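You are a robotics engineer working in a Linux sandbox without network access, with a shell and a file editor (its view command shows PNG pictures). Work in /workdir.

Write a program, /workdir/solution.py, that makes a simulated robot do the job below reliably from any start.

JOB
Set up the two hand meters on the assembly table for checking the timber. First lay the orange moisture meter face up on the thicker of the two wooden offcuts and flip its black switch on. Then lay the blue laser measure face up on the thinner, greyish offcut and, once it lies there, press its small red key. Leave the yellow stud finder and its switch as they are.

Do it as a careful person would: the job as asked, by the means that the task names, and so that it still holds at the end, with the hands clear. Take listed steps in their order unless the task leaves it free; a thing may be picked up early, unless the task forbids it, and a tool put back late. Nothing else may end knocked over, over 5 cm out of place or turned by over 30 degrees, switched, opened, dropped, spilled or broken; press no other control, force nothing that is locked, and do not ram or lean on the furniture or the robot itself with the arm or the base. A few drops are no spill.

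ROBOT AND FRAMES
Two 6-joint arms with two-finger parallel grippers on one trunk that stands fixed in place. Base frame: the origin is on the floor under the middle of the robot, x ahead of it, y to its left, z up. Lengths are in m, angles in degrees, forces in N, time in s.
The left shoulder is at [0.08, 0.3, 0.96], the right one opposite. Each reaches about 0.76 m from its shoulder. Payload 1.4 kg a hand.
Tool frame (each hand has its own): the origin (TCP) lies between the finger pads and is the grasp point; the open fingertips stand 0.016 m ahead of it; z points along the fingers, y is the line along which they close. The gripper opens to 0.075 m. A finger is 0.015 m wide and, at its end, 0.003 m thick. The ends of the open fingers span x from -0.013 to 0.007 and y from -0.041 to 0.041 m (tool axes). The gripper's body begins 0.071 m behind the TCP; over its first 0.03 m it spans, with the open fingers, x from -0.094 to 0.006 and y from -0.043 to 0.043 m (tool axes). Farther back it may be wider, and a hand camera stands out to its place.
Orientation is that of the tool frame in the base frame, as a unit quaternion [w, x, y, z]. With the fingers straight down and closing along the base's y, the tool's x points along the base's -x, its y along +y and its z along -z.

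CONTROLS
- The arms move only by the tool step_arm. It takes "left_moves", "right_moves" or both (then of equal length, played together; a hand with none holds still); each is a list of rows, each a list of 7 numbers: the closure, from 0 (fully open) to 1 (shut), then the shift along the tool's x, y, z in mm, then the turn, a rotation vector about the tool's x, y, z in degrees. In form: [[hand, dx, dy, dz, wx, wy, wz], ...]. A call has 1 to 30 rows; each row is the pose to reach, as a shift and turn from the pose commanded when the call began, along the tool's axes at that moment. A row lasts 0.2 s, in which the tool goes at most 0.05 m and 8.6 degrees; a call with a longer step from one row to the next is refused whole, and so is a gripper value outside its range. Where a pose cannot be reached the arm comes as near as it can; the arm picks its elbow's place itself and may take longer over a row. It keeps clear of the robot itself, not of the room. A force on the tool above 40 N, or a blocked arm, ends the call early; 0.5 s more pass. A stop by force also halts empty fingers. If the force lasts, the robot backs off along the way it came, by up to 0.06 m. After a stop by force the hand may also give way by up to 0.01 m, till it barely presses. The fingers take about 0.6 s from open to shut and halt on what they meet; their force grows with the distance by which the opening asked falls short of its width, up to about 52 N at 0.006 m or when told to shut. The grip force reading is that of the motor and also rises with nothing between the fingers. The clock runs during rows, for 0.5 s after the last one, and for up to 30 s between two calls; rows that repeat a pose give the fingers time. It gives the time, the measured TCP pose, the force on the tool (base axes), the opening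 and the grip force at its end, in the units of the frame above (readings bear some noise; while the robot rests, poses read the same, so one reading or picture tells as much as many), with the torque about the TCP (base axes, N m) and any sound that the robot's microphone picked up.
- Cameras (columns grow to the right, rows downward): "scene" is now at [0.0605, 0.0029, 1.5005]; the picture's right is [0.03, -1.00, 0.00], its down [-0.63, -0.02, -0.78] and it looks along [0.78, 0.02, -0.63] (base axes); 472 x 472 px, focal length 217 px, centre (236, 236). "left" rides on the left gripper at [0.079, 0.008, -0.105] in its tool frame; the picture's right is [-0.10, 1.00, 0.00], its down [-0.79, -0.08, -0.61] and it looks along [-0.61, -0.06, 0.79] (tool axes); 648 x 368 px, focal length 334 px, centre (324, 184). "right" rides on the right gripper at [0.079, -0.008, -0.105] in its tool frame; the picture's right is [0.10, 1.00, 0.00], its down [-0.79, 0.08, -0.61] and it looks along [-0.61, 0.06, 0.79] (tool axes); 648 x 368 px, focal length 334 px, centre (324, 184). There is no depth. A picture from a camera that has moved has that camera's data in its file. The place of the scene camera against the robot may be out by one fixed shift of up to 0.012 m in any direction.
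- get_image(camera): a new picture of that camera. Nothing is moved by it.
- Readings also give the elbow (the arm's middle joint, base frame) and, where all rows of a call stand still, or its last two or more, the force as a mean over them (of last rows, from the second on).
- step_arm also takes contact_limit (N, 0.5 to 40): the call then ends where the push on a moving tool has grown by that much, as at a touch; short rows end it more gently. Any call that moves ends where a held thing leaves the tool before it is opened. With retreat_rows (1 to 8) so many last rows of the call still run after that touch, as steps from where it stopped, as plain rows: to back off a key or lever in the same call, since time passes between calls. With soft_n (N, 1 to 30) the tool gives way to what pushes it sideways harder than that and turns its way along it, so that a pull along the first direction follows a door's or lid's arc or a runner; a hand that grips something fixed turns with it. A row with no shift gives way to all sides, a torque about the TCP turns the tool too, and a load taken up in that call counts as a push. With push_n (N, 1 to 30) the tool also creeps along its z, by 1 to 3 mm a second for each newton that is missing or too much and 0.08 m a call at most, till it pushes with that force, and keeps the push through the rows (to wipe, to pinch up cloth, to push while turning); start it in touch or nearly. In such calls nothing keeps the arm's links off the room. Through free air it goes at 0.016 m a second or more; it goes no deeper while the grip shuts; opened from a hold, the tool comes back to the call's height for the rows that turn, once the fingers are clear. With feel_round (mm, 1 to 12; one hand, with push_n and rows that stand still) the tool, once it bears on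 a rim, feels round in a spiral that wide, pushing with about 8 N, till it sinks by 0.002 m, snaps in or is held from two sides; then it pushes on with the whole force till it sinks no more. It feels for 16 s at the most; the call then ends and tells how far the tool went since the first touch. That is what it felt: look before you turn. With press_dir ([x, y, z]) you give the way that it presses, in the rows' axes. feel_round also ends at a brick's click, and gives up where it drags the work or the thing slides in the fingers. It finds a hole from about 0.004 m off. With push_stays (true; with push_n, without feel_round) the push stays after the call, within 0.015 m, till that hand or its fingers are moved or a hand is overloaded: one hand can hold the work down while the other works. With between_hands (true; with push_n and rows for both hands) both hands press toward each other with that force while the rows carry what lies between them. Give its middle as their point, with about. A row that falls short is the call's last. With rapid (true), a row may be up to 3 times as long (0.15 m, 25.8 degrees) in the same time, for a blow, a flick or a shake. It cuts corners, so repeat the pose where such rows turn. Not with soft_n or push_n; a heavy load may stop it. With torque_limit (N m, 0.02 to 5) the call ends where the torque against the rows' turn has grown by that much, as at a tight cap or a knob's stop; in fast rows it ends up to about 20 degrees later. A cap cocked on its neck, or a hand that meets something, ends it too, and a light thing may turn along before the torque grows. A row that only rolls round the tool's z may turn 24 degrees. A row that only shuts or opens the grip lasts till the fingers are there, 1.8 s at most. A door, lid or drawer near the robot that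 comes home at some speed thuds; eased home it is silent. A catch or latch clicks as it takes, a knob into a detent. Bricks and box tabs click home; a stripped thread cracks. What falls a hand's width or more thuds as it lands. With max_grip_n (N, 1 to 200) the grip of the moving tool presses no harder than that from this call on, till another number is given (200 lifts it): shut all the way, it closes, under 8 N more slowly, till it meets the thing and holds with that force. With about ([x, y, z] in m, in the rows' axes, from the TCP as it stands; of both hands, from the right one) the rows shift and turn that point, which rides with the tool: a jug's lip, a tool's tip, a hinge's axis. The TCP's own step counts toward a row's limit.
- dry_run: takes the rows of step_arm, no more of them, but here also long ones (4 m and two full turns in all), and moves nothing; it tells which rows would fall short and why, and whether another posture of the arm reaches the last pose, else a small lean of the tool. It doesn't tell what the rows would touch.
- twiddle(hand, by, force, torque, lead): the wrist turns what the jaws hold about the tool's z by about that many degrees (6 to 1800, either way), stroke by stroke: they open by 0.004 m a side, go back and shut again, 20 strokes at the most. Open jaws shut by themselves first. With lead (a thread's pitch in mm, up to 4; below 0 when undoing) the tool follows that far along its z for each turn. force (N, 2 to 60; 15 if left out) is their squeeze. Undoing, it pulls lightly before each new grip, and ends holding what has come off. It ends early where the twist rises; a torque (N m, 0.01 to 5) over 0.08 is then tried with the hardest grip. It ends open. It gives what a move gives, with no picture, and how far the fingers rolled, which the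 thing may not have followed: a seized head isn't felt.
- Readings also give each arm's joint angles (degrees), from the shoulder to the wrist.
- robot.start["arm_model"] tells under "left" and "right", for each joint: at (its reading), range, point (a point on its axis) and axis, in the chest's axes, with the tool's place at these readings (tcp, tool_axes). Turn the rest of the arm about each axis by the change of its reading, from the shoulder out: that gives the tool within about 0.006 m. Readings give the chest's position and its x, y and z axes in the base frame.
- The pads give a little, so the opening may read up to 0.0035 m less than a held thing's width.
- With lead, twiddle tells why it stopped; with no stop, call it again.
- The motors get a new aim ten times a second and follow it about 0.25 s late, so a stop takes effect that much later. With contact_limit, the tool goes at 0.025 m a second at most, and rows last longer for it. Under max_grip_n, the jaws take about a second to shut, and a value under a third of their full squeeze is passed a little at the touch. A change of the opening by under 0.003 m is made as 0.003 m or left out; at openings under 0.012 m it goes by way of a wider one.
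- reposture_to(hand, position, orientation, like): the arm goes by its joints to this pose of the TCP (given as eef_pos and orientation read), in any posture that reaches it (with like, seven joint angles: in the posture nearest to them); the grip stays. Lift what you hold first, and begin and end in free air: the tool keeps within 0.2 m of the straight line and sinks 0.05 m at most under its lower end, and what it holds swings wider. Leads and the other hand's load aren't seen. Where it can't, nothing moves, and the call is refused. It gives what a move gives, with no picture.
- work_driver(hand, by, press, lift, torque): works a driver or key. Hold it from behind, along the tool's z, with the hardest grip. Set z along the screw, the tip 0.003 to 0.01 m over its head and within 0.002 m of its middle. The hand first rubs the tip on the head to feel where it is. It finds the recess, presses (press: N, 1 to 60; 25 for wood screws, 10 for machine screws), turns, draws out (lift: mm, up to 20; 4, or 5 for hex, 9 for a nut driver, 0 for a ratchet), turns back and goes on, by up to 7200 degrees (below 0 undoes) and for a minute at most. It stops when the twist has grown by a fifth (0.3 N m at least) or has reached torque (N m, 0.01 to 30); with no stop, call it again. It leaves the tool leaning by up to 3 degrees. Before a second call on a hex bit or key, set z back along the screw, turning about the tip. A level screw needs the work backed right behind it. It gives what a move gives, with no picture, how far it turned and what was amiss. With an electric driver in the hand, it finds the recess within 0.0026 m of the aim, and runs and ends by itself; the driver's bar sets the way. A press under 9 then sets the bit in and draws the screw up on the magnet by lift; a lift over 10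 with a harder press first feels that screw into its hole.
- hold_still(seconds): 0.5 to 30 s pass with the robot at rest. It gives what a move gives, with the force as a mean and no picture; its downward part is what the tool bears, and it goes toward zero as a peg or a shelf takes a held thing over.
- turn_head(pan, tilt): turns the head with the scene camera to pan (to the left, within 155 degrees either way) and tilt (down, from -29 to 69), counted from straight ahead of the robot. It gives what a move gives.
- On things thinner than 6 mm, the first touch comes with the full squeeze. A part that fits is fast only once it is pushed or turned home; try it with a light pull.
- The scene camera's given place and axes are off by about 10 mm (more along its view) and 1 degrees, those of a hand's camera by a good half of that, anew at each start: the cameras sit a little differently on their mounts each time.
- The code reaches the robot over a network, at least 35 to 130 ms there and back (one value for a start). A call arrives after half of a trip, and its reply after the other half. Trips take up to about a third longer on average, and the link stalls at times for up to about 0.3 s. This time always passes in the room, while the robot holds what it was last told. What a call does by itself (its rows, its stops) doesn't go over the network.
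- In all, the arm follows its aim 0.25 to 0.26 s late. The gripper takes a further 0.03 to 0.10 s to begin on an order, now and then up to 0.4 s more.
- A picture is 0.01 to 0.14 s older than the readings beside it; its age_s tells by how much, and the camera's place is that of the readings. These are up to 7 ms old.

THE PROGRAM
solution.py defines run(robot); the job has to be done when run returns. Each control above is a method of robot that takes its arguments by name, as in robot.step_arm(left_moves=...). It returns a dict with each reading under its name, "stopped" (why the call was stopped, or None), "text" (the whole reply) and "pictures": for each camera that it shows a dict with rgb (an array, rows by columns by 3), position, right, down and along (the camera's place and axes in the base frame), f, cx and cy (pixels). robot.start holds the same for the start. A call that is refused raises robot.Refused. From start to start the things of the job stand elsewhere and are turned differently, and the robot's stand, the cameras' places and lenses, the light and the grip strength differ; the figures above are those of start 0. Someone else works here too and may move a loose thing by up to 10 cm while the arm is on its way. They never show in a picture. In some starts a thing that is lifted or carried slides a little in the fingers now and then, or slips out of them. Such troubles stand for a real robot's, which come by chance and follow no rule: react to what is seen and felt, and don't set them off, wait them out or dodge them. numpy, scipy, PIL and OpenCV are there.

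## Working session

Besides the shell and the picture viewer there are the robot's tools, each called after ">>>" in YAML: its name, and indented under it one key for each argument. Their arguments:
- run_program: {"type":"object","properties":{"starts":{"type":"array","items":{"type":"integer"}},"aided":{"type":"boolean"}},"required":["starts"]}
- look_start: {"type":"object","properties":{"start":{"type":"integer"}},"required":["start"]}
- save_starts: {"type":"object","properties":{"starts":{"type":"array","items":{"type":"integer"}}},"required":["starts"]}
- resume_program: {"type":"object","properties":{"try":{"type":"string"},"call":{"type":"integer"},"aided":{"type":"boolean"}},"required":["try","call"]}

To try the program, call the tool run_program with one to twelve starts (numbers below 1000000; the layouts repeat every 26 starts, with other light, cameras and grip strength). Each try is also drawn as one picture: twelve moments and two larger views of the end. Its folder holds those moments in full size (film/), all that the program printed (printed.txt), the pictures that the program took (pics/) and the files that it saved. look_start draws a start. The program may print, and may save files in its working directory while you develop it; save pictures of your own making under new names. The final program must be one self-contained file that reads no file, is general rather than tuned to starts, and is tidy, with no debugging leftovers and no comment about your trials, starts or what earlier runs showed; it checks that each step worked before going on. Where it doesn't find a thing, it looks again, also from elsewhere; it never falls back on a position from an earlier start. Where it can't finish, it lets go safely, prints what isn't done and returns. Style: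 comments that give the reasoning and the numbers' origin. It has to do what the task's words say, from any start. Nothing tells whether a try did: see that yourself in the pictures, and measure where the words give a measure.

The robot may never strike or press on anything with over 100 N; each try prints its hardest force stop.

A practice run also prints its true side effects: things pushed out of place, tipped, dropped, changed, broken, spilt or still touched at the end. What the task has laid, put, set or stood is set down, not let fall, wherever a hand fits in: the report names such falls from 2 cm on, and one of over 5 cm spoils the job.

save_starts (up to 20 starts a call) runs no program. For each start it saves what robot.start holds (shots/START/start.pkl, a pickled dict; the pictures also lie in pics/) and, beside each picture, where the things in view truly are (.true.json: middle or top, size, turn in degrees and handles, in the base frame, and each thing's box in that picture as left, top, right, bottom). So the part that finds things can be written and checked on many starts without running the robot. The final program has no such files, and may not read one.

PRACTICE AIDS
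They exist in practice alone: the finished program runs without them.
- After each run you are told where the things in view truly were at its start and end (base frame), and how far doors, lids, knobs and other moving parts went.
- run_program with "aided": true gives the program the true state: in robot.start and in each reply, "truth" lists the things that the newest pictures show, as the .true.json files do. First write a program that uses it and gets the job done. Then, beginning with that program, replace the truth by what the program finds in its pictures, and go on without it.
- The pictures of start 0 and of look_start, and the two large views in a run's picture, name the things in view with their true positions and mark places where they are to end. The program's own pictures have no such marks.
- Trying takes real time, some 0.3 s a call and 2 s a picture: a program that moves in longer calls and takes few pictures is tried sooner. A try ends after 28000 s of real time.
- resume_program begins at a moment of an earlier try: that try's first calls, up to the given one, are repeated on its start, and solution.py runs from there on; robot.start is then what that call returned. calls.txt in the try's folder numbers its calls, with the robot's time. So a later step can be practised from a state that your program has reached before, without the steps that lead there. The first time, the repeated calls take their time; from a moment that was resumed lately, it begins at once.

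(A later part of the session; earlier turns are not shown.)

>>> run_program:
  starts: [258,259,260,261,262,263,264,265,266,267,268,269]

```text
start 258: the program ran to its end; ended at 206 s after 107 calls; force stops 0; side effects: none; picture: runs/032_start258/film.png
truly, at the start (base frame, m): moisture meter middle [0.573, 0.022, 0.914], turned -83.0 degrees; stud offcut middle [0.58, -0.077, 0.919], turned 0.0 degrees; laser measure middle [0.607, 0.151, 0.914], turned -44.0 degrees; floor plank offcut middle [0.592, 0.387, 0.91], turned -7.0 degrees; stud finder middle [0.71, 0.113, 0.915], turned 0.0 degrees; smoke detector test button middle [0.578, -0.227, 0.94], slid to -0.0 (shut 0.0, open 0.004); smoke detector middle [0.61, -0.227, 0.918], turned -90.0 degrees; smoke detector battery cover middle [0.634, -0.227, 0.939], turned to -0.0 degrees (shut 0.0, open 110.0); dry cell middle [0.557, -0.116, 0.681], turned -89.0 degrees; batteries drawer middle [0.654, -0.15, 0.7], slid to 0.0 (shut 0.0, open 0.34); dry cell middle [0.558, -0.043, 0.681], turned -87.0 degrees; dry cell middle [0.558, 0.027, 0.681], turned -86.0 degrees; dust cloth middle [0.624, 0.599, 0.902], its own corners [[0.494, 0.716, 0.901], [0.505, 0.477, 0.902], [0.747, 0.487, 0.901], [0.735, 0.722, 0.901]], 100% lying open; work gloves middle [0.723, -0.551, 0.913], turned -2.0 degrees
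truly, at the end (base frame, m): moisture meter middle [0.59, -0.073, 0.952], turned -91.0 degrees; stud offcut middle [0.58, -0.077, 0.919], turned 0.0 degrees; moisture meter switch middle [0.568, -0.072, 0.977], turned to 49.8 degrees (shut 0.0, open 50.0); laser measure middle [0.596, 0.39, 0.934], turned -98.0 degrees; floor plank offcut middle [0.592, 0.387, 0.91], turned -8.0 degrees; laser measure m button middle [0.584, 0.391, 0.952], slid to -0.0 (shut 0.0, open 0.004); stud finder middle [0.71, 0.113, 0.915], turned 0.0 degrees; nine volt battery middle [0.571, -0.431, 0.908], turned -70.0 degrees; dust cloth middle [0.624, 0.599, 0.902], its own corners [[0.494, 0.716, 0.901], [0.505, 0.477, 0.902], [0.747, 0.487, 0.901], [0.735, 0.722, 0.901]], 100% lying open; smoke detector test button middle [0.578, -0.227, 0.94], slid to -0.0 (shut 0.0, open 0.004); smoke detector middle [0.61, -0.227, 0.918], turned -90.0 degrees
truly, parts that move: smoke detector test button slides from 0 (shut) to 4 (open) mm: -0 at the start, -0 to -0 on the way, -0 at the end; smoke detector battery cover turns from 0 (shut) to 110 (open) degrees: -0 at the start, -0 to -0 on the way, -0 at the end; batteries drawer slides from 0 (shut) to 340 (open) mm: 0 at the start, 0 to 0 on the way, 0 at the end; moisture meter switch turns from 0 (shut) to 50 (open) degrees: -0 at the start, -0 to 50 on the way, 49.8 at the end; laser measure m button slides from 0 (shut) to 4 (open) mm: -0 at the start, -0 to 4 on the way, -0 at the end; stud finder switch turns from 0 (shut) to 50 (open) degrees: -0 at the start, -0 to -0 on the way, -0 at the end; bulb test board switch turns from 0 (shut) to 50 (open) degrees: -0 at the start, -0 to -0 on the way, -0 at the end; tag printer print button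 slides from 0 (shut) to 4 (open) mm: -0 at the start, -0 to -0 on the way, -0 at the end
Setback: stopped in row 7 (left hand): the held thing left the tool; the commanded pose is now the measured one.

start 259: the program ran to its end; ended at 161 s after 83 calls; force stops 0; side effects: none; picture: runs/032_start259/film.png
truly, at the start (base frame, m): moisture meter middle [0.555, -0.021, 0.914], turned -100.0 degrees; stud offcut middle [0.596, -0.144, 0.919], turned 2.0 degrees; laser measure middle [0.508, 0.09, 0.914], turned 58.0 degrees; floor plank offcut middle [0.569, 0.257, 0.91], turned 3.0 degrees; stud finder middle [0.702, 0.068, 0.915], turned -156.0 degrees; smoke detector test button middle [0.578, -0.302, 0.94], slid to -0.0 (shut 0.0, open 0.004); smoke detector middle [0.61, -0.302, 0.918], turned -90.0 degrees; smoke detector battery cover middle [0.634, -0.302, 0.939], turned to -0.0 degrees (shut 0.0, open 110.0); wire nut middle [0.537, -0.375, 0.687], turned -104.0 degrees; dry cell middle [0.557, -0.216, 0.681], turned -89.0 degrees; dry cell middle [0.558, -0.143, 0.681], turned -87.0 degrees; dust cloth middle [0.624, 0.499, 0.902], its own corners [[0.494, 0.616, 0.901], [0.505, 0.377, 0.902], [0.747, 0.387, 0.901], [0.735, 0.622, 0.901]], 100% lying open; batteries drawer middle [0.654, -0.25, 0.7], slid to 0.0 (shut 0.0, open 0.34); dry cell middle [0.558, -0.073, 0.681], turned -86.0 degrees; magnetic catch middle [0.572, 0.644, 0.68], turned -96.0 degrees
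truly, at the end (base frame, m): moisture meter middle [0.603, -0.138, 0.952], turned -90.0 degrees; stud offcut middle [0.596, -0.144, 0.919], turned 2.0 degrees; moisture meter switch middle [0.581, -0.138, 0.977], turned to 49.9 degrees (shut 0.0, open 50.0); laser measure middle [0.566, 0.259, 0.934], turned 93.0 degrees; floor plank offcut middle [0.569, 0.257, 0.91], turned 3.0 degrees; laser measure m button middle [0.578, 0.259, 0.952], slid to -0.0 (shut 0.0, open 0.004); stud finder middle [0.702, 0.068, 0.915], turned -156.0 degrees; nine volt battery middle [0.571, -0.531, 0.908], turned -70.0 degrees; smoke detector test button middle [0.578, -0.302, 0.94], slid to -0.0 (shut 0.0, open 0.004); dust cloth middle [0.624, 0.499, 0.902], its own corners [[0.494, 0.616, 0.901], [0.505, 0.377, 0.902], [0.747, 0.387, 0.901], [0.735, 0.622, 0.901]], 100% lying open; smoke detector middle [0.61, -0.302, 0.918], turned -90.0 degrees; wire nut middle [0.501, -0.339, 0.687], turned -111.0 degrees; smoke detector battery cover middle [0.634, -0.302, 0.939], turned to -0.0 degrees (shut 0.0, open 110.0)
truly, parts that move: smoke detector test button slides from 0 (shut) to 4 (open) mm: -0 at the start, -0 to -0 on the way, -0 at the end; smoke detector battery cover turns from 0 (shut) to 110 (open) degrees: -0 at the start, -0 to -0 on the way, -0 at the end; batteries drawer slides from 0 (shut) to 340 (open) mm: 0 at the start, 0 to 0 on the way, 0 at the end; moisture meter switch turns from 0 (shut) to 50 (open) degrees: -0 at the start, -0 to 50 on the way, 49.9 at the end; laser measure m button slides from 0 (shut) to 4 (open) mm: -0 at the start, -0 to 4 on the way, -0 at the end; stud finder switch turns from 0 (shut) to 50 (open) degrees: -0 at the start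, -0 to -0 on the way, -0 at the end; bulb test board switch turns from 0 (shut) to 50 (open) degrees: -0 at the start, -0 to -0 on the way, -0 at the end; tag printer cover turns from 0 (shut) to 90 (open) degrees: -0 at the start, -0 to -0 on the way, -0 at the end

start 260: the program ran to its end; ended at 180 s after 93 calls; force stops 0; side effects: none; picture: runs/032_start260/film.png
truly, at the start (base frame, m): moisture meter middle [0.597, -0.01, 0.914], turned 62.0 degrees; stud offcut middle [0.58, -0.127, 0.919], turned 0.0 degrees; laser measure middle [0.551, 0.094, 0.914], turned 99.0 degrees; floor plank offcut middle [0.538, 0.264, 0.91], turned 176.0 degrees; stud finder middle [0.71, 0.063, 0.915], turned 0.0 degrees; smoke detector test button middle [0.578, -0.277, 0.94], slid to -0.0 (shut 0.0, open 0.004); smoke detector middle [0.61, -0.277, 0.918], turned -90.0 degrees; smoke detector battery cover middle [0.634, -0.277, 0.939], turned to -0.0 degrees (shut 0.0, open 110.0); wire nut middle [0.536, -0.287, 0.687], turned -73.0 degrees; wire nut middle [0.537, -0.325, 0.687], turned -104.0 degrees; wire nut middle [0.534, -0.251, 0.687], turned -81.0 degrees; nine volt battery middle [0.571, -0.481, 0.908], turned -70.0 degrees; wire nut middle [0.534, -0.219, 0.687], turned -90.0 degrees; dry cell middle [0.557, -0.166, 0.681], turned -89.0 degrees; batteries drawer middle [0.654, -0.2, 0.7], slid to 0.0 (shut 0.0, open 0.34); dry cell middle [0.558, -0.093, 0.681], turned -87.0 degrees
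truly, at the end (base frame, m): moisture meter middle [0.583, -0.128, 0.952], turned 92.0 degrees; stud offcut middle [0.58, -0.127, 0.919], turned 0.0 degrees; laser measure middle [0.535, 0.266, 0.934], turned 87.0 degrees; floor plank offcut middle [0.538, 0.264, 0.91], turned 176.0 degrees; laser measure m button middle [0.547, 0.266, 0.952], slid to -0.0 (shut 0.0, open 0.004); stud finder middle [0.71, 0.063, 0.915], turned 0.0 degrees; nine volt battery middle [0.571, -0.481, 0.908], turned -70.0 degrees; smoke detector test button middle [0.578, -0.277, 0.94], slid to -0.0 (shut 0.0, open 0.004); dust cloth middle [0.624, 0.549, 0.902], its own corners [[0.494, 0.666, 0.901], [0.505, 0.427, 0.902], [0.747, 0.437, 0.901], [0.735, 0.672, 0.901]], 100% lying open; smoke detector middle [0.61, -0.277, 0.918], turned -90.0 degrees; smoke detector battery cover middle [0.634, -0.277, 0.939], turned to -0.0 degrees (shut 0.0, open 110.0)
truly, parts that move: smoke detector test button slides from 0 (shut) to 4 (open) mm: -0 at the start, -0 to -0 on the way, -0 at the end; smoke detector battery cover turns from 0 (shut) to 110 (open) degrees: -0 at the start, -0 to -0 on the way, -0 at the end; batteries drawer slides from 0 (shut) to 340 (open) mm: 0 at the start, 0 to 0 on the way, 0 at the end; moisture meter switch turns from 0 (shut) to 50 (open) degrees: -0 at the start, -0 to 50 on the way, 50 at the end; laser measure m button slides from 0 (shut) to 4 (open) mm: -0 at the start, -0 to 4 on the way, -0 at the end; stud finder switch turns from 0 (shut) to 50 (open) degrees: -0 at the start, -0 to -0 on the way, -0 at the end; bulb test board switch turns from 0 (shut) to 50 (open) degrees: -0 at the start, -0 to -0 on the way, -0 at the end; tag printer print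 button slides from 0 (shut) to 4 (open) mm: -0 at the start, -0 to -0 on the way, -0 at the end

start 261: the program ran to its end; ended at 171 s after 83 calls; force stops 0; side effects: none; picture: runs/032_start261/film.png
truly, at the start (base frame, m): moisture meter middle [0.54, 0.014, 0.914], turned -133.0 degrees; stud offcut middle [0.556, -0.125, 0.919], turned 172.0 degrees; laser measure middle [0.511, 0.13, 0.914], turned -90.0 degrees; floor plank offcut middle [0.502, 0.354, 0.91], turned -91.0 degrees; stud finder middle [0.662, 0.089, 0.915], turned -175.0 degrees; smoke detector test button middle [0.529, -0.27, 0.94], slid to -0.0 (shut 0.0, open 0.004); smoke detector middle [0.561, -0.27, 0.918], turned -90.0 degrees; smoke detector battery cover middle [0.585, -0.27, 0.939], turned to -0.0 degrees (shut 0.0, open 110.0); wire nut middle [0.537, -0.275, 0.687], turned -104.0 degrees; wire nut middle [0.536, -0.237, 0.687], turned -73.0 degrees; dry cell middle [0.557, -0.116, 0.681], turned -89.0 degrees; batteries drawer middle [0.654, -0.15, 0.7], slid to 0.0 (shut 0.0, open 0.34); dry cell middle [0.558, -0.043, 0.681], turned -87.0 degrees; dust cloth middle [0.624, 0.599, 0.902], its own corners [[0.494, 0.716, 0.901], [0.505, 0.477, 0.902], [0.747, 0.487, 0.901], [0.735, 0.722, 0.901]], 100% lying open; dry cell middle [0.558, 0.027, 0.681], turned -86.0 degrees; work gloves middle [0.723, -0.551, 0.913], turned -2.0 degrees
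truly, at the end (base frame, m): moisture meter middle [0.553, -0.128, 0.952], turned -111.0 degrees; stud offcut middle [0.556, -0.125, 0.919], turned 172.0 degrees; moisture meter switch middle [0.532, -0.12, 0.977], turned to 50.0 degrees (shut 0.0, open 50.0); laser measure middle [0.497, 0.349, 0.934], turned -11.0 degrees; floor plank offcut middle [0.502, 0.354, 0.91], turned -91.0 degrees; laser measure m button middle [0.495, 0.337, 0.952], slid to -0.0 (shut 0.0, open 0.004); stud finder middle [0.662, 0.089, 0.915], turned -175.0 degrees; nine volt battery middle [0.571, -0.431, 0.908], turned -70.0 degrees; smoke detector test button middle [0.529, -0.27, 0.94], slid to -0.0 (shut 0.0, open 0.004); smoke detector middle [0.561, -0.27, 0.918], turned -90.0 degrees; smoke detector battery cover middle [0.585, -0.27, 0.939], turned to -0.0 degrees (shut 0.0, open 110.0); dust cloth middle [0.624, 0.599, 0.902], its own corners [[0.494, 0.716, 0.901], [0.505, 0.477, 0.902], [0.747, 0.487, 0.901], [0.735, 0.722, 0.901]], 100% lying open
truly, parts that move: smoke detector test button slides from 0 (shut) to 4 (open) mm: -0 at the start, -0 to -0 on the way, -0 at the end; smoke detector battery cover turns from 0 (shut) to 110 (open) degrees: -0 at the start, -0 to -0 on the way, -0 at the end; batteries drawer slides from 0 (shut) to 340 (open) mm: 0 at the start, 0 to 0 on the way, 0 at the end; moisture meter switch turns from 0 (shut) to 50 (open) degrees: -0 at the start, -0 to 50 on the way, 50 at the end; laser measure m button slides from 0 (shut) to 4 (open) mm: -0 at the start, -0 to 4 on the way, -0 at the end; stud finder switch turns from 0 (shut) to 50 (open) degrees: -0 at the start, -0 to -0 on the way, -0 at the end; bulb test board switch turns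 from 0 (shut) to 50 (open) degrees: -0 at the start, -0 to -0 on the way, -0 at the end; tag printer print button slides from 0 (shut) to 4 (open) mm: -0 at the start, -0 to -0 on the way, -0 at the end

start 262: the program ran to its end; ended at 157 s after 83 calls; force stops 0; side effects: none; picture: runs/032_start262/film.png
truly, at the start (base frame, m): moisture meter middle [0.56, -0.005, 0.914], turned 108.0 degrees; stud offcut middle [0.563, -0.136, 0.919], turned 8.0 degrees; laser measure middle [0.603, 0.151, 0.914], turned -102.0 degrees; floor plank offcut middle [0.658, 0.305, 0.91], turned 160.0 degrees; stud finder middle [0.723, 0.022, 0.915], turned -3.0 degrees; smoke detector test button middle [0.578, -0.29, 0.94], slid to -0.0 (shut 0.0, open 0.004); smoke detector middle [0.61, -0.29, 0.918], turned -90.0 degrees; smoke detector battery cover middle [0.634, -0.29, 0.939], turned to -0.0 degrees (shut 0.0, open 110.0); wire nut middle [0.536, -0.287, 0.687], turned -73.0 degrees; wire nut middle [0.537, -0.325, 0.687], turned -104.0 degrees; nine volt battery middle [0.571, -0.481, 0.908], turned -70.0 degrees; batteries drawer middle [0.654, -0.2, 0.7], slid to 0.0 (shut 0.0, open 0.34); dry cell middle [0.558, -0.093, 0.681], turned -87.0 degrees; dust cloth middle [0.624, 0.549, 0.902], its own corners [[0.494, 0.666, 0.901], [0.505, 0.427, 0.902], [0.747, 0.437, 0.901], [0.735, 0.672, 0.901]], 100% lying open; dry cell middle [0.558, -0.023, 0.681], turned -86.0 degrees; work gloves middle [0.723, -0.601, 0.913], turned -2.0 degrees
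truly, at the end (base frame, m): moisture meter middle [0.559, -0.132, 0.952], turned 100.0 degrees; stud offcut middle [0.563, -0.136, 0.919], turned 8.0 degrees; laser measure middle [0.639, 0.309, 0.934], turned -105.0 degrees; floor plank offcut middle [0.658, 0.305, 0.91], turned 160.0 degrees; laser measure m button middle [0.628, 0.313, 0.952], slid to -0.0 (shut 0.0, open 0.004); stud finder middle [0.723, 0.022, 0.915], turned -3.0 degrees; nine volt battery middle [0.571, -0.481, 0.908], turned -70.0 degrees; dust cloth middle [0.624, 0.549, 0.902], its own corners [[0.494, 0.666, 0.901], [0.505, 0.427, 0.902], [0.747, 0.437, 0.901], [0.735, 0.672, 0.901]], 100% lying open; smoke detector middle [0.61, -0.29, 0.918], turned -90.0 degrees; smoke detector battery cover middle [0.634, -0.29, 0.939], turned to -0.0 degrees (shut 0.0, open 110.0)
truly, parts that move: smoke detector test button slides from 0 (shut) to 4 (open) mm: -0 at the start, -0 to -0 on the way, -0 at the end; smoke detector battery cover turns from 0 (shut) to 110 (open) degrees: -0 at the start, -0 to -0 on the way, -0 at the end; batteries drawer slides from 0 (shut) to 340 (open) mm: 0 at the start, 0 to 0 on the way, 0 at the end; moisture meter switch turns from 0 (shut) to 50 (open) degrees: -0 at the start, -0 to 50 on the way, 50 at the end; laser measure m button slides from 0 (shut) to 4 (open) mm: -0 at the start, -0 to 4 on the way, -0 at the end; stud finder switch turns from 0 (shut) to 50 (open) degrees: -0 at the start, -0 to -0 on the way, -0 at the end; bulb test board switch turns from 0 (shut) to 50 (open) degrees: -0 at the start, -0 to -0 on the way, -0 at the end; tag printer cover turns from 0 (shut) to 90 (open) degrees: -0 at the start, -0 to -0 on the way, -0 at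 the end

start 263: the program ran to its end; ended at 159 s after 83 calls; force stops 0; side effects: none; picture: runs/032_start263/film.png
truly, at the start (base frame, m): moisture meter middle [0.498, -0.005, 0.914], turned 89.0 degrees; stud offcut middle [0.548, -0.118, 0.919], turned 178.0 degrees; laser measure middle [0.541, 0.144, 0.914], turned -25.0 degrees; floor plank offcut middle [0.602, 0.287, 0.91], turned -167.0 degrees; stud finder middle [0.684, 0.113, 0.915], turned -147.0 degrees; smoke detector middle [0.568, -0.27, 0.918], turned -90.0 degrees; smoke detector battery cover middle [0.592, -0.27, 0.939], turned to -0.0 degrees (shut 0.0, open 110.0); dry cell middle [0.557, -0.116, 0.681], turned -89.0 degrees; batteries drawer middle [0.654, -0.15, 0.7], slid to 0.0 (shut 0.0, open 0.34); dry cell middle [0.558, -0.043, 0.681], turned -87.0 degrees; dust cloth middle [0.624, 0.599, 0.902], its own corners [[0.494, 0.716, 0.901], [0.505, 0.477, 0.902], [0.747, 0.487, 0.901], [0.735, 0.722, 0.901]], 100% lying open; dry cell middle [0.558, 0.027, 0.681], turned -86.0 degrees; work gloves middle [0.723, -0.551, 0.913], turned -2.0 degrees
truly, at the end (base frame, m): moisture meter middle [0.543, -0.117, 0.952], turned 89.0 degrees; stud offcut middle [0.548, -0.118, 0.919], turned 178.0 degrees; laser measure middle [0.607, 0.289, 0.934], turned -71.0 degrees; floor plank offcut middle [0.602, 0.287, 0.91], turned -167.0 degrees; laser measure m button middle [0.595, 0.285, 0.952], slid to -0.0 (shut 0.0, open 0.004); stud finder middle [0.684, 0.113, 0.915], turned -147.0 degrees; nine volt battery middle [0.571, -0.431, 0.908], turned -70.0 degrees; smoke detector middle [0.568, -0.27, 0.918], turned -90.0 degrees; smoke detector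 battery cover middle [0.592, -0.27, 0.939], turned to -0.0 degrees (shut 0.0, open 110.0); dust cloth middle [0.624, 0.599, 0.902], its own corners [[0.494, 0.716, 0.901], [0.505, 0.477, 0.902], [0.747, 0.487, 0.901], [0.735, 0.722, 0.901]], 100% lying open
truly, parts that move: smoke detector battery cover turns from 0 (shut) to 110 (open) degrees: -0 at the start, -0 to -0 on the way, -0 at the end; batteries drawer slides from 0 (shut) to 340 (open) mm: 0 at the start, 0 to 0 on the way, 0 at the end; moisture meter switch turns from 0 (shut) to 50 (open) degrees: -0 at the start, -0 to 50 on the way, 50 at the end; stud finder switch turns from 0 (shut) to 50 (open) degrees: -0 at the start, -0 to -0 on the way, -0 at the end; bulb test board switch turns from 0 (shut) to 50 (open) degrees: -0 at the start, -0 to -0 on the way, -0 at the end; laser measure m button slides from 0 (shut) to 4 (open) mm: -0 at the start, -0 to 4 on the way, -0 at the end; smoke detector test button slides from 0 (shut) to 4 (open) mm: -0 at the start, -0 to -0 on the way, -0 at the end; tag printer print button slides from 0 (shut) to 4 (open) mm: -0 at the start, -0 to -0 on the way, -0 at the end

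start 264: the program ran to its end; ended at 198 s after 102 calls; force stops 0; side effects: none; picture: runs/032_start264/film.png
truly, at the start (base frame, m): moisture meter middle [0.539, -0.04, 0.914], turned 171.0 degrees; stud offcut middle [0.53, -0.17, 0.919], turned 0.0 degrees; laser measure middle [0.501, 0.118, 0.914], turned -107.0 degrees; floor plank offcut middle [0.602, 0.255, 0.91], turned 7.0 degrees; stud finder middle [0.682, -0.025, 0.915], turned -152.0 degrees; smoke detector middle [0.56, -0.32, 0.918], turned -90.0 degrees; smoke detector battery cover middle [0.584, -0.32, 0.939], turned to -0.0 degrees (shut 0.0, open 110.0); nine volt battery middle [0.571, -0.481, 0.908], turned -70.0 degrees; dry cell middle [0.557, -0.166, 0.681], turned -89.0 degrees; batteries drawer middle [0.654, -0.2, 0.7], slid to 0.0 (shut 0.0, open 0.34); dry cell middle [0.558, -0.093, 0.681], turned -87.0 degrees; dust cloth middle [0.624, 0.549, 0.902], its own corners [[0.494, 0.666, 0.901], [0.505, 0.427, 0.902], [0.747, 0.437, 0.901], [0.735, 0.672, 0.901]], 100% lying open; dry cell middle [0.558, -0.023, 0.681], turned -86.0 degrees; work gloves middle [0.723, -0.601, 0.913], turned -2.0 degrees
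truly, at the end (base frame, m): moisture meter middle [0.534, -0.182, 0.952], turned 94.0 degrees; stud offcut middle [0.53, -0.17, 0.919], turned 0.0 degrees; laser measure middle [0.604, 0.255, 0.934], turned -82.0 degrees; floor plank offcut middle [0.602, 0.255, 0.91], turned 7.0 degrees; laser measure m button middle [0.592, 0.254, 0.952], slid to -0.0 (shut 0.0, open 0.004); stud finder middle [0.683, -0.025, 0.915], turned -152.0 degrees; smoke detector test button middle [0.528, -0.32, 0.94], slid to -0.0 (shut 0.0, open 0.004); nine volt battery middle [0.571, -0.481, 0.908], turned -70.0 degrees; smoke detector middle [0.56, -0.32, 0.918], turned -90.0 degrees; smoke detector battery cover middle [0.584, -0.32, 0.939], turned to -0.0 degrees (shut 0.0, open 110.0); dust cloth middle [0.624, 0.549, 0.902], its own corners [[0.494, 0.666, 0.901], [0.505, 0.427, 0.902], [0.747, 0.437, 0.901], [0.735, 0.672, 0.901]], 100% lying open
truly, parts that move: smoke detector battery cover turns from 0 (shut) to 110 (open) degrees: -0 at the start, -0 to -0 on the way, -0 at the end; batteries drawer slides from 0 (shut) to 340 (open) mm: 0 at the start, 0 to 0 on the way, 0 at the end; smoke detector test button slides from 0 (shut) to 4 (open) mm: -0 at the start, -0 to -0 on the way, -0 at the end; moisture meter switch turns from 0 (shut) to 50 (open) degrees: -0 at the start, -0 to 50 on the way, 50 at the end; laser measure m button slides from 0 (shut) to 4 (open) mm: -0 at the start, -0 to 4 on the way, -0 at the end; stud finder switch turns from 0 (shut) to 50 (open) degrees: -0 at the start, -0 to -0 on the way, -0 at the end; bulb test board switch turns from 0 (shut) to 50 (open) degrees: -0 at the start, -0 to -0 on the way, -0 at the end; tag printer print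 button slides from 0 (shut) to 4 (open) mm: -0 at the start, -0 to -0 on the way, -0 at the end
Setback: the moisture meter has been moved.

start 265: the program ran to its end; ended at 309 s after 141 calls; force stops 0; side effects: none; picture: runs/032_start265/film.png
truly, at the start (base frame, m): moisture meter middle [0.627, -0.153, 0.914], turned 76.0 degrees; stud offcut middle [0.574, -0.275, 0.919], turned 172.0 degrees; laser measure middle [0.523, -0.04, 0.914], turned -68.0 degrees; floor plank offcut middle [0.508, 0.136, 0.91], turned -72.0 degrees; stud finder middle [0.745, -0.165, 0.915], turned -3.0 degrees; dust cloth middle [0.624, 0.449, 0.902], its own corners [[0.494, 0.566, 0.901], [0.505, 0.327, 0.902], [0.747, 0.337, 0.901], [0.735, 0.572, 0.901]], 100% lying open; smoke detector middle [0.61, -0.472, 0.918], turned -90.0 degrees; smoke detector battery cover middle [0.634, -0.472, 0.939], turned to -0.0 degrees (shut 0.0, open 110.0); magnetic catch middle [0.535, 0.595, 0.68], turned -90.0 degrees; nine volt battery middle [0.571, -0.581, 0.908], turned -70.0 degrees; batteries drawer middle [0.654, -0.3, 0.7], slid to 0.0 (shut 0.0, open 0.34); wood dowel middle [0.554, 0.664, 0.68], turned -85.0 degrees
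truly, at the end (base frame, m): moisture meter middle [0.578, -0.273, 0.952], turned 85.0 degrees; stud offcut middle [0.574, -0.275, 0.919], turned 172.0 degrees; moisture meter switch middle [0.599, -0.275, 0.977], turned to 50.0 degrees (shut 0.0, open 50.0); laser measure middle [0.522, 0.126, 0.934], turned -157.0 degrees; floor plank offcut middle [0.508, 0.136, 0.91], turned -72.0 degrees; laser measure m button middle [0.517, 0.137, 0.952], slid to -0.0 (shut 0.0, open 0.004); stud finder middle [0.745, -0.165, 0.915], turned -3.0 degrees; smoke detector test button middle [0.578, -0.472, 0.94], slid to -0.0 (shut 0.0, open 0.004); nine volt battery middle [0.571, -0.581, 0.908], turned -70.0 degrees; smoke detector middle [0.61, -0.472, 0.918], turned -90.0 degrees; dust cloth middle [0.624, 0.449, 0.902], its own corners [[0.494, 0.566, 0.901], [0.505, 0.327, 0.902], [0.747, 0.337, 0.901], [0.735, 0.572, 0.901]], 100% lying open; smoke detector battery cover middle [0.634, -0.472, 0.939], turned to -0.0 degrees (shut 0.0, open 110.0)
truly, parts that move: smoke detector battery cover turns from 0 (shut) to 110 (open) degrees: -0 at the start, -0 to -0 on the way, -0 at the end; batteries drawer slides from 0 (shut) to 340 (open) mm: 0 at the start, 0 to 0 on the way, 0 at the end; moisture meter switch turns from 0 (shut) to 50 (open) degrees: -0 at the start, -0 to 50 on the way, 50 at the end; smoke detector test button slides from 0 (shut) to 4 (open) mm: -0 at the start, -0 to -0 on the way, -0 at the end; stud finder switch turns from 0 (shut) to 50 (open) degrees: -0 at the start, -0 to -0 on the way, -0 at the end; laser measure m button slides from 0 (shut) to 4 (open) mm: -0 at the start, -0 to 4 on the way, -0 at the end; bulb test board switch turns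 from 0 (shut) to 50 (open) degrees: -0 at the start, -0 to -0 on the way, -0 at the end; tag printer print button slides from 0 (shut) to 4 (open) mm: -0 at the start, -0 to -0 on the way, -0 at the end
Setback: the thick offcut is not in sight.
Setback: the thick offcut is not in sight.
Setback: the thick offcut is not in sight.
Setback: the thick offcut is not in sight.

start 266: the program ran to its end; ended at 183 s after 92 calls; force stops 0; side effects: none; picture: runs/032_start266/film.png
truly, at the start (base frame, m): moisture meter middle [0.518, -0.066, 0.914], turned 78.0 degrees; stud offcut middle [0.59, -0.193, 0.919], turned 2.0 degrees; moisture meter switch middle [0.55, -0.072, 0.939], turned to -0.0 degrees (shut 0.0, open 50.0); laser measure middle [0.536, 0.066, 0.914], turned -111.0 degrees; floor plank offcut middle [0.587, 0.292, 0.91], turned 127.0 degrees; stud finder middle [0.725, -0.055, 0.915], turned -43.0 degrees; smoke detector test button middle [0.578, -0.373, 0.94], slid to -0.0 (shut 0.0, open 0.004); smoke detector middle [0.61, -0.373, 0.918], turned -90.0 degrees; smoke detector battery cover middle [0.634, -0.373, 0.939], turned to -0.0 degrees (shut 0.0, open 110.0); dust cloth middle [0.624, 0.549, 0.902], its own corners [[0.494, 0.666, 0.901], [0.505, 0.427, 0.902], [0.747, 0.437, 0.901], [0.735, 0.672, 0.901]], 100% lying open; dry cell middle [0.557, -0.166, 0.681], turned -89.0 degrees; dry cell middle [0.558, -0.093, 0.681], turned -87.0 degrees; batteries drawer middle [0.654, -0.2, 0.7], slid to 0.0 (shut 0.0, open 0.34)
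truly, at the end (base frame, m): moisture meter middle [0.575, -0.192, 0.952], turned 91.0 degrees; stud offcut middle [0.59, -0.193, 0.919], turned 2.0 degrees; laser measure middle [0.587, 0.297, 0.934], turned -145.0 degrees; floor plank offcut middle [0.587, 0.292, 0.91], turned 127.0 degrees; laser measure m button middle [0.58, 0.306, 0.952], slid to -0.0 (shut 0.0, open 0.004); stud finder middle [0.725, -0.055, 0.915], turned -43.0 degrees; nine volt battery middle [0.571, -0.481, 0.908], turned -70.0 degrees; smoke detector test button middle [0.578, -0.373, 0.94], slid to -0.0 (shut 0.0, open 0.004); smoke detector middle [0.61, -0.373, 0.918], turned -90.0 degrees; dust cloth middle [0.624, 0.549, 0.902], its own corners [[0.494, 0.666, 0.901], [0.505, 0.427, 0.902], [0.747, 0.437, 0.901], [0.735, 0.672, 0.901]], 100% lying open; smoke detector battery cover middle [0.634, -0.373, 0.939], turned to -0.0 degrees (shut 0.0, open 110.0)
truly, parts that move: moisture meter switch turns from 0 (shut) to 50 (open) degrees: -0 at the start, -0 to 50 on the way, 50 at the end; smoke detector test button slides from 0 (shut) to 4 (open) mm: -0 at the start, -0 to -0 on the way, -0 at the end; smoke detector battery cover turns from 0 (shut) to 110 (open) degrees: -0 at the start, -0 to -0 on the way, -0 at the end; batteries drawer slides from 0 (shut) to 340 (open) mm: 0 at the start, 0 to 0 on the way, 0 at the end; laser measure m button slides from 0 (shut) to 4 (open) mm: -0 at the start, -0 to 4 on the way, -0 at the end; stud finder switch turns from 0 (shut) to 50 (open) degrees: -0 at the start, -0 to -0 on the way, -0 at the end; bulb test board switch turns from 0 (shut) to 50 (open) degrees: -0 at the start, -0 to -0 on the way, -0 at the end; tag printer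 print button slides from 0 (shut) to 4 (open) mm: -0 at the start, -0 to -0 on the way, -0 at the end
Setback: the moisture meter has been moved.

start 267: the program ran to its end; ended at 227 s after 123 calls; force stops 0; side effects: none; picture: runs/032_start267/film.png
truly, at the start (base frame, m): moisture meter middle [0.561, 0.084, 0.914], turned -93.0 degrees; stud offcut middle [0.673, -0.054, 0.919], turned 165.0 degrees; laser measure middle [0.5, 0.189, 0.914], turned -133.0 degrees; floor plank offcut middle [0.675, 0.353, 0.91], turned -167.0 degrees; stud finder middle [0.698, 0.149, 0.915], turned 4.0 degrees; smoke detector middle [0.61, -0.231, 0.918], turned -90.0 degrees; wire nut middle [0.537, -0.325, 0.687], turned -104.0 degrees; nine volt battery middle [0.571, -0.481, 0.908], turned -70.0 degrees; smoke detector battery cover middle [0.634, -0.231, 0.939], turned to -0.0 degrees (shut 0.0, open 110.0); dry cell middle [0.557, -0.166, 0.681], turned -89.0 degrees; batteries drawer middle [0.654, -0.2, 0.7], slid to 0.0 (shut 0.0, open 0.34); dry cell middle [0.558, -0.093, 0.681], turned -87.0 degrees; dust cloth middle [0.624, 0.549, 0.902], its own corners [[0.494, 0.666, 0.901], [0.505, 0.427, 0.902], [0.747, 0.437, 0.901], [0.735, 0.672, 0.901]], 100% lying open; dry cell middle [0.558, -0.023, 0.681], turned -86.0 degrees; work gloves middle [0.723, -0.601, 0.913], turned -2.0 degrees
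truly, at the end (base frame, m): moisture meter middle [0.65, -0.034, 0.952], turned -94.0 degrees; stud offcut middle [0.673, -0.054, 0.919], turned 165.0 degrees; moisture meter switch middle [0.628, -0.033, 0.977], turned to 49.7 degrees (shut 0.0, open 50.0); laser measure middle [0.659, 0.35, 0.934], turned -77.0 degrees; floor plank offcut middle [0.675, 0.353, 0.91], turned -167.0 degrees; laser measure m button middle [0.647, 0.348, 0.952], slid to -0.0 (shut 0.0, open 0.004); stud finder middle [0.698, 0.149, 0.915], turned 4.0 degrees; nine volt battery middle [0.571, -0.481, 0.908], turned -70.0 degrees; dust cloth middle [0.624, 0.549, 0.902], its own corners [[0.494, 0.666, 0.901], [0.505, 0.427, 0.902], [0.747, 0.437, 0.901], [0.735, 0.672, 0.901]], 100% lying open; smoke detector middle [0.61, -0.231, 0.918], turned -90.0 degrees
truly, parts that move: smoke detector battery cover turns from 0 (shut) to 110 (open) degrees: -0 at the start, -0 to -0 on the way, -0 at the end; batteries drawer slides from 0 (shut) to 340 (open) mm: 0 at the start, 0 to 0 on the way, 0 at the end; moisture meter switch turns from 0 (shut) to 50 (open) degrees: -0 at the start, -0 to 50 on the way, 49.7 at the end; laser measure m button slides from 0 (shut) to 4 (open) mm: -0 at the start, -0 to 4 on the way, -0 at the end; stud finder switch turns from 0 (shut) to 50 (open) degrees: -0 at the start, -0 to -0 on the way, -0 at the end; bulb test board switch turns from 0 (shut) to 50 (open) degrees: -0 at the start, -0 to -0 on the way, -0 at the end; smoke detector test button slides from 0 (shut) to 4 (open) mm: -0 at the start, -0 to -0 on the way, -0 at the end; tag printer print button slides from 0 (shut) to 4 (open) mm: -0 at the start, -0 to -0 on the way, -0 at the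 end
Setback: the moisture meter has been moved.

start 268: the program ran to its end; ended at 163 s after 85 calls; force stops 0; side effects: none; picture: runs/032_start268/film.png
truly, at the start (base frame, m): moisture meter middle [0.554, -0.025, 0.914], turned 129.0 degrees; stud offcut middle [0.554, -0.17, 0.919], turned 0.0 degrees; laser measure middle [0.592, 0.101, 0.914], turned -74.0 degrees; floor plank offcut middle [0.614, 0.24, 0.91], turned 2.0 degrees; stud finder middle [0.725, -0.011, 0.915], turned -166.0 degrees; smoke detector middle [0.584, -0.32, 0.918], turned -90.0 degrees; smoke detector battery cover middle [0.608, -0.32, 0.939], turned to -0.0 degrees (shut 0.0, open 110.0); wire nut middle [0.536, -0.287, 0.687], turned -73.0 degrees; wire nut middle [0.537, -0.325, 0.687], turned -104.0 degrees; nine volt battery middle [0.571, -0.481, 0.908], turned -70.0 degrees; dry cell middle [0.557, -0.166, 0.681], turned -89.0 degrees; batteries drawer middle [0.654, -0.2, 0.7], slid to 0.0 (shut 0.0, open 0.34); dry cell middle [0.558, -0.093, 0.681], turned -87.0 degrees; dust cloth middle [0.624, 0.549, 0.902], its own corners [[0.494, 0.666, 0.901], [0.505, 0.427, 0.902], [0.747, 0.437, 0.901], [0.735, 0.672, 0.901]], 100% lying open; dry cell middle [0.558, -0.023, 0.681], turned -86.0 degrees; work gloves middle [0.723, -0.601, 0.913], turned -2.0 degrees
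truly, at the end (base frame, m): moisture meter middle [0.552, -0.166, 0.952], turned 88.0 degrees; stud offcut middle [0.554, -0.17, 0.919], turned 0.0 degrees; moisture meter switch middle [0.574, -0.167, 0.977], turned to 50.0 degrees (shut 0.0, open 50.0); laser measure middle [0.616, 0.239, 0.934], turned -88.0 degrees; floor plank offcut middle [0.614, 0.24, 0.91], turned 2.0 degrees; laser measure m button middle [0.604, 0.239, 0.952], slid to -0.0 (shut 0.0, open 0.004); stud finder middle [0.725, -0.011, 0.915], turned -166.0 degrees; nine volt battery middle [0.571, -0.481, 0.908], turned -70.0 degrees; smoke detector middle [0.584, -0.32, 0.918], turned -90.0 degrees; smoke detector battery cover middle [0.608, -0.32, 0.939], turned to -0.0 degrees (shut 0.0, open 110.0); dust cloth middle [0.624, 0.549, 0.902], its own corners [[0.494, 0.666, 0.901], [0.505, 0.427, 0.902], [0.747, 0.437, 0.901], [0.735, 0.672, 0.901]], 100% lying open
truly, parts that move: smoke detector battery cover turns from 0 (shut) to 110 (open) degrees: -0 at the start, -0 to -0 on the way, -0 at the end; batteries drawer slides from 0 (shut) to 340 (open) mm: 0 at the start, 0 to 0 on the way, 0 at the end; moisture meter switch turns from 0 (shut) to 50 (open) degrees: -0 at the start, -0 to 50 on the way, 50 at the end; laser measure m button slides from 0 (shut) to 4 (open) mm: -0 at the start, -0 to 4 on the way, -0 at the end; stud finder switch turns from 0 (shut) to 50 (open) degrees: -0 at the start, -0 to -0 on the way, -0 at the end; bulb test board switch turns from 0 (shut) to 50 (open) degrees: -0 at the start, -0 to -0 on the way, -0 at the end; smoke detector test button slides from 0 (shut) to 4 (open) mm: -0 at the start, -0 to -0 on the way, -0 at the end; tag printer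 print button slides from 0 (shut) to 4 (open) mm: -0 at the start, -0 to -0 on the way, -0 at the end

start 269: the program ran to its end; ended at 1265 s after 582 calls; force stops 0; side effects: none; picture: runs/032_start269/film.png
truly, at the start (base frame, m): moisture meter middle [0.578, -0.063, 0.914], turned -81.0 degrees; stud offcut middle [0.639, -0.192, 0.919], turned -3.0 degrees; laser measure middle [0.594, 0.036, 0.914], turned 90.0 degrees; floor plank offcut middle [0.687, 0.179, 0.91], turned 155.0 degrees; stud finder middle [0.763, -0.049, 0.915], turned -14.0 degrees; smoke detector middle [0.66, -0.357, 0.918], turned -90.0 degrees; dust cloth middle [0.674, 0.399, 0.902], its own corners [[0.544, 0.516, 0.901], [0.555, 0.277, 0.902], [0.797, 0.287, 0.901], [0.785, 0.522, 0.901]], 100% lying open; smoke detector battery cover middle [0.684, -0.357, 0.939], turned to -0.0 degrees (shut 0.0, open 110.0); dry cell middle [0.639, -0.172, 0.681], turned -90.0 degrees; batteries drawer middle [0.704, -0.35, 0.7], slid to 0.0 (shut 0.0, open 0.34); magnetic catch middle [0.622, 0.544, 0.68], turned -96.0 degrees; wood dowel middle [0.63, 0.616, 0.68], turned -92.0 degrees
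truly, at the end (base frame, m): moisture meter middle [0.565, -0.063, 0.914], turned -104.0 degrees; stud offcut middle [0.639, -0.192, 0.919], turned -3.0 degrees; moisture meter switch middle [0.534, -0.055, 0.939], turned to -0.0 degrees (shut 0.0, open 50.0); laser measure middle [0.594, 0.036, 0.914], turned 90.0 degrees; floor plank offcut middle [0.687, 0.179, 0.91], turned 155.0 degrees; laser measure m button middle [0.606, 0.036, 0.932], slid to -0.0 (shut 0.0, open 0.004); stud finder middle [0.763, -0.049, 0.915], turned -14.0 degrees; smoke detector test button middle [0.628, -0.357, 0.94], slid to -0.0 (shut 0.0, open 0.004); nine volt battery middle [0.621, -0.631, 0.908], turned -70.0 degrees; smoke detector middle [0.66, -0.357, 0.918], turned -90.0 degrees
truly, parts that move: smoke detector battery cover turns from 0 (shut) to 110 (open) degrees: -0 at the start, -0 to -0 on the way, -0 at the end; batteries drawer slides from 0 (shut) to 340 (open) mm: 0 at the start, 0 to 0 on the way, 0 at the end; smoke detector test button slides from 0 (shut) to 4 (open) mm: -0 at the start, -0 to -0 on the way, -0 at the end; laser measure m button slides from 0 (shut) to 4 (open) mm: -0 at the start, -0 to -0 on the way, -0 at the end; stud finder switch turns from 0 (shut) to 50 (open) degrees: -0 at the start, -0 to -0 on the way, -0 at the end; moisture meter switch turns from 0 (shut) to 50 (open) degrees: -0 at the start, -0 to -0 on the way, -0 at the end; bulb test board switch turns from 0 (shut) to 50 (open) degrees: -0 at the start, -0 to -0 on the way, -0 at the end; tag printer print button slides from 0 (shut) to 4 (open) mm: -0 at the start, -0 to -0 on the way, -0 at the end
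Setback: the thick offcut is not in sight.
Setback: the thick offcut is not in sight.
Setback: the thick offcut is not in sight.
Setback: the moisture meter has been moved.
Not done: the moisture meter is not set up on the thick offcut.
Not done: the laser measure is not set up on the thin offcut.
```

```bash
cd /workdir && ls runs/032_start269 runs/032_start269/pics | head -30; ls runs/032_start269/pics | wc -l; cut -c1-90 runs/032_start269/calls.txt | grep -v step_arm | head -90 | awk '{printf "%s | ", $0}' | sed 's/  */ /g' | cut -c1-2500; echo;  cat runs/032_start269/pics/000_scene.json | head -40
```

```text
runs/032_start269:
calls.txt
film
film.png
pics
printed.txt
solution.py

runs/032_start269/pics:
000_left.json
000_left.png
000_right.json
000_right.png
000_scene.json
000_scene.png
007_scene.json
007_scene.png
010_scene.json
010_scene.png
013_scene.json
013_scene.png
016_left.json
016_left.png
021_right.json
021_right.png
027_scene.json
027_scene.png
030_scene.json
030_scene.png
033_scene.json
246
5 9.4 s turn_head | 6 9.5 s get_image | 7 19.6 s turn_head | 8 19.7 s get_image | 9 29.0 s turn_head | 10 29.1 s get_image | 12 36.7 s get_image | 16 46.4 s get_image | 19 53.7 s turn_head | 20 53.8 s get_image | 21 59.4 s turn_head | 22 59.5 s get_image | 23 65.1 s turn_head | 24 65.2 s get_image | 26 72.6 s get_image | 30 82.1 s get_image | 33 89.6 s turn_head | 34 89.7 s get_image | 35 94.8 s turn_head | 36 94.9 s get_image | 37 100.0 s turn_head | 38 100.1 s get_image | 40 107.2 s get_image | 44 116.9 s get_image | 47 124.3 s turn_head | 48 124.5 s get_image | 49 129.7 s turn_head | 50 129.8 s get_image | 52 141.3 s get_image | 54 147.8 s get_image | 56 149.8 s get_image | 69 175.2 s turn_head | 70 175.3 s get_image | 72 183.7 s get_image | 74 188.0 s get_image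 | 78 198.8 s turn_head | 79 198.9 s get_image | 81 206.8 s get_image | 83 210.4 s get_image | 88 221.2 s get_image | 93 227.5 s get_image | 104 252.8 s turn_head | 105 252.9 s get_image | 107 260.4 s get_image | 109 265.0 s get_image | 114 275.3 s get_image | 119 281.3 s get_image | 130 307.1 s turn_head | 131 307.2 s get_image | 133 315.3 s get_image | 135 319.5 s get_image | 140 329.7 s get_image | 145 335.8 s get_image | 156 360.3 s turn_head | 157 360.4 s get_image | 159 368.1 s get_image | 161 372.1 s get_image | 166 382.7 s get_image | 171 388.8 s get_image | 182 412.8 s turn_head | 183 412.9 s get_image | 185 422.3 s get_image | 187 427.5 s get_image | 192 438.7 s get_image | 197 444.8 s get_image | 209 470.3 s turn_head | 210 470.4 s get_image | 212 478.5 s get_image | 214 483.6 s get_image | 219 494.0 s get_image | 224 500.1 s get_image | 236 526.7 s turn_head | 237 526.8 s get_image | 239 535.6 s get_image | 241 540.7 s get_image | 246 551.9 s get_image | 251 558.0 s get_image | 262 582.8 s turn_head | 263 583.0 s get_image | 265 592.3 s get_image | 267 597.5 s get_image | 272 608.7 s get_image | 277 615.1 s get_image | 288 639.7 s turn_head | 289 639.8 s get_image | 291 648.5 s get_image | 293 653.7 s get_image | 298 665.1 s get_image | 303 671.3 s get_image | 315 697.9 s turn_head | 

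{"position": [0.0568, -0.0066, 1.4939], "right": [-0.064, -0.998, 0.0], "down": [-0.6769, 0.0434, -0.7348], "along": [0.7333, -0.047, -0.6783], "f": 221.0, "cx": 236.0, "cy": 236.0, "age_s": 0.021}
```

>>> save_starts:
  starts: [265,269]

```text
shots/265: start.pkl, pics/000_scene.true.json, pics/000_right.true.json, pics/000_left.true.json
shots/269: start.pkl, pics/000_scene.true.json, pics/000_right.true.json, pics/000_left.true.json
```

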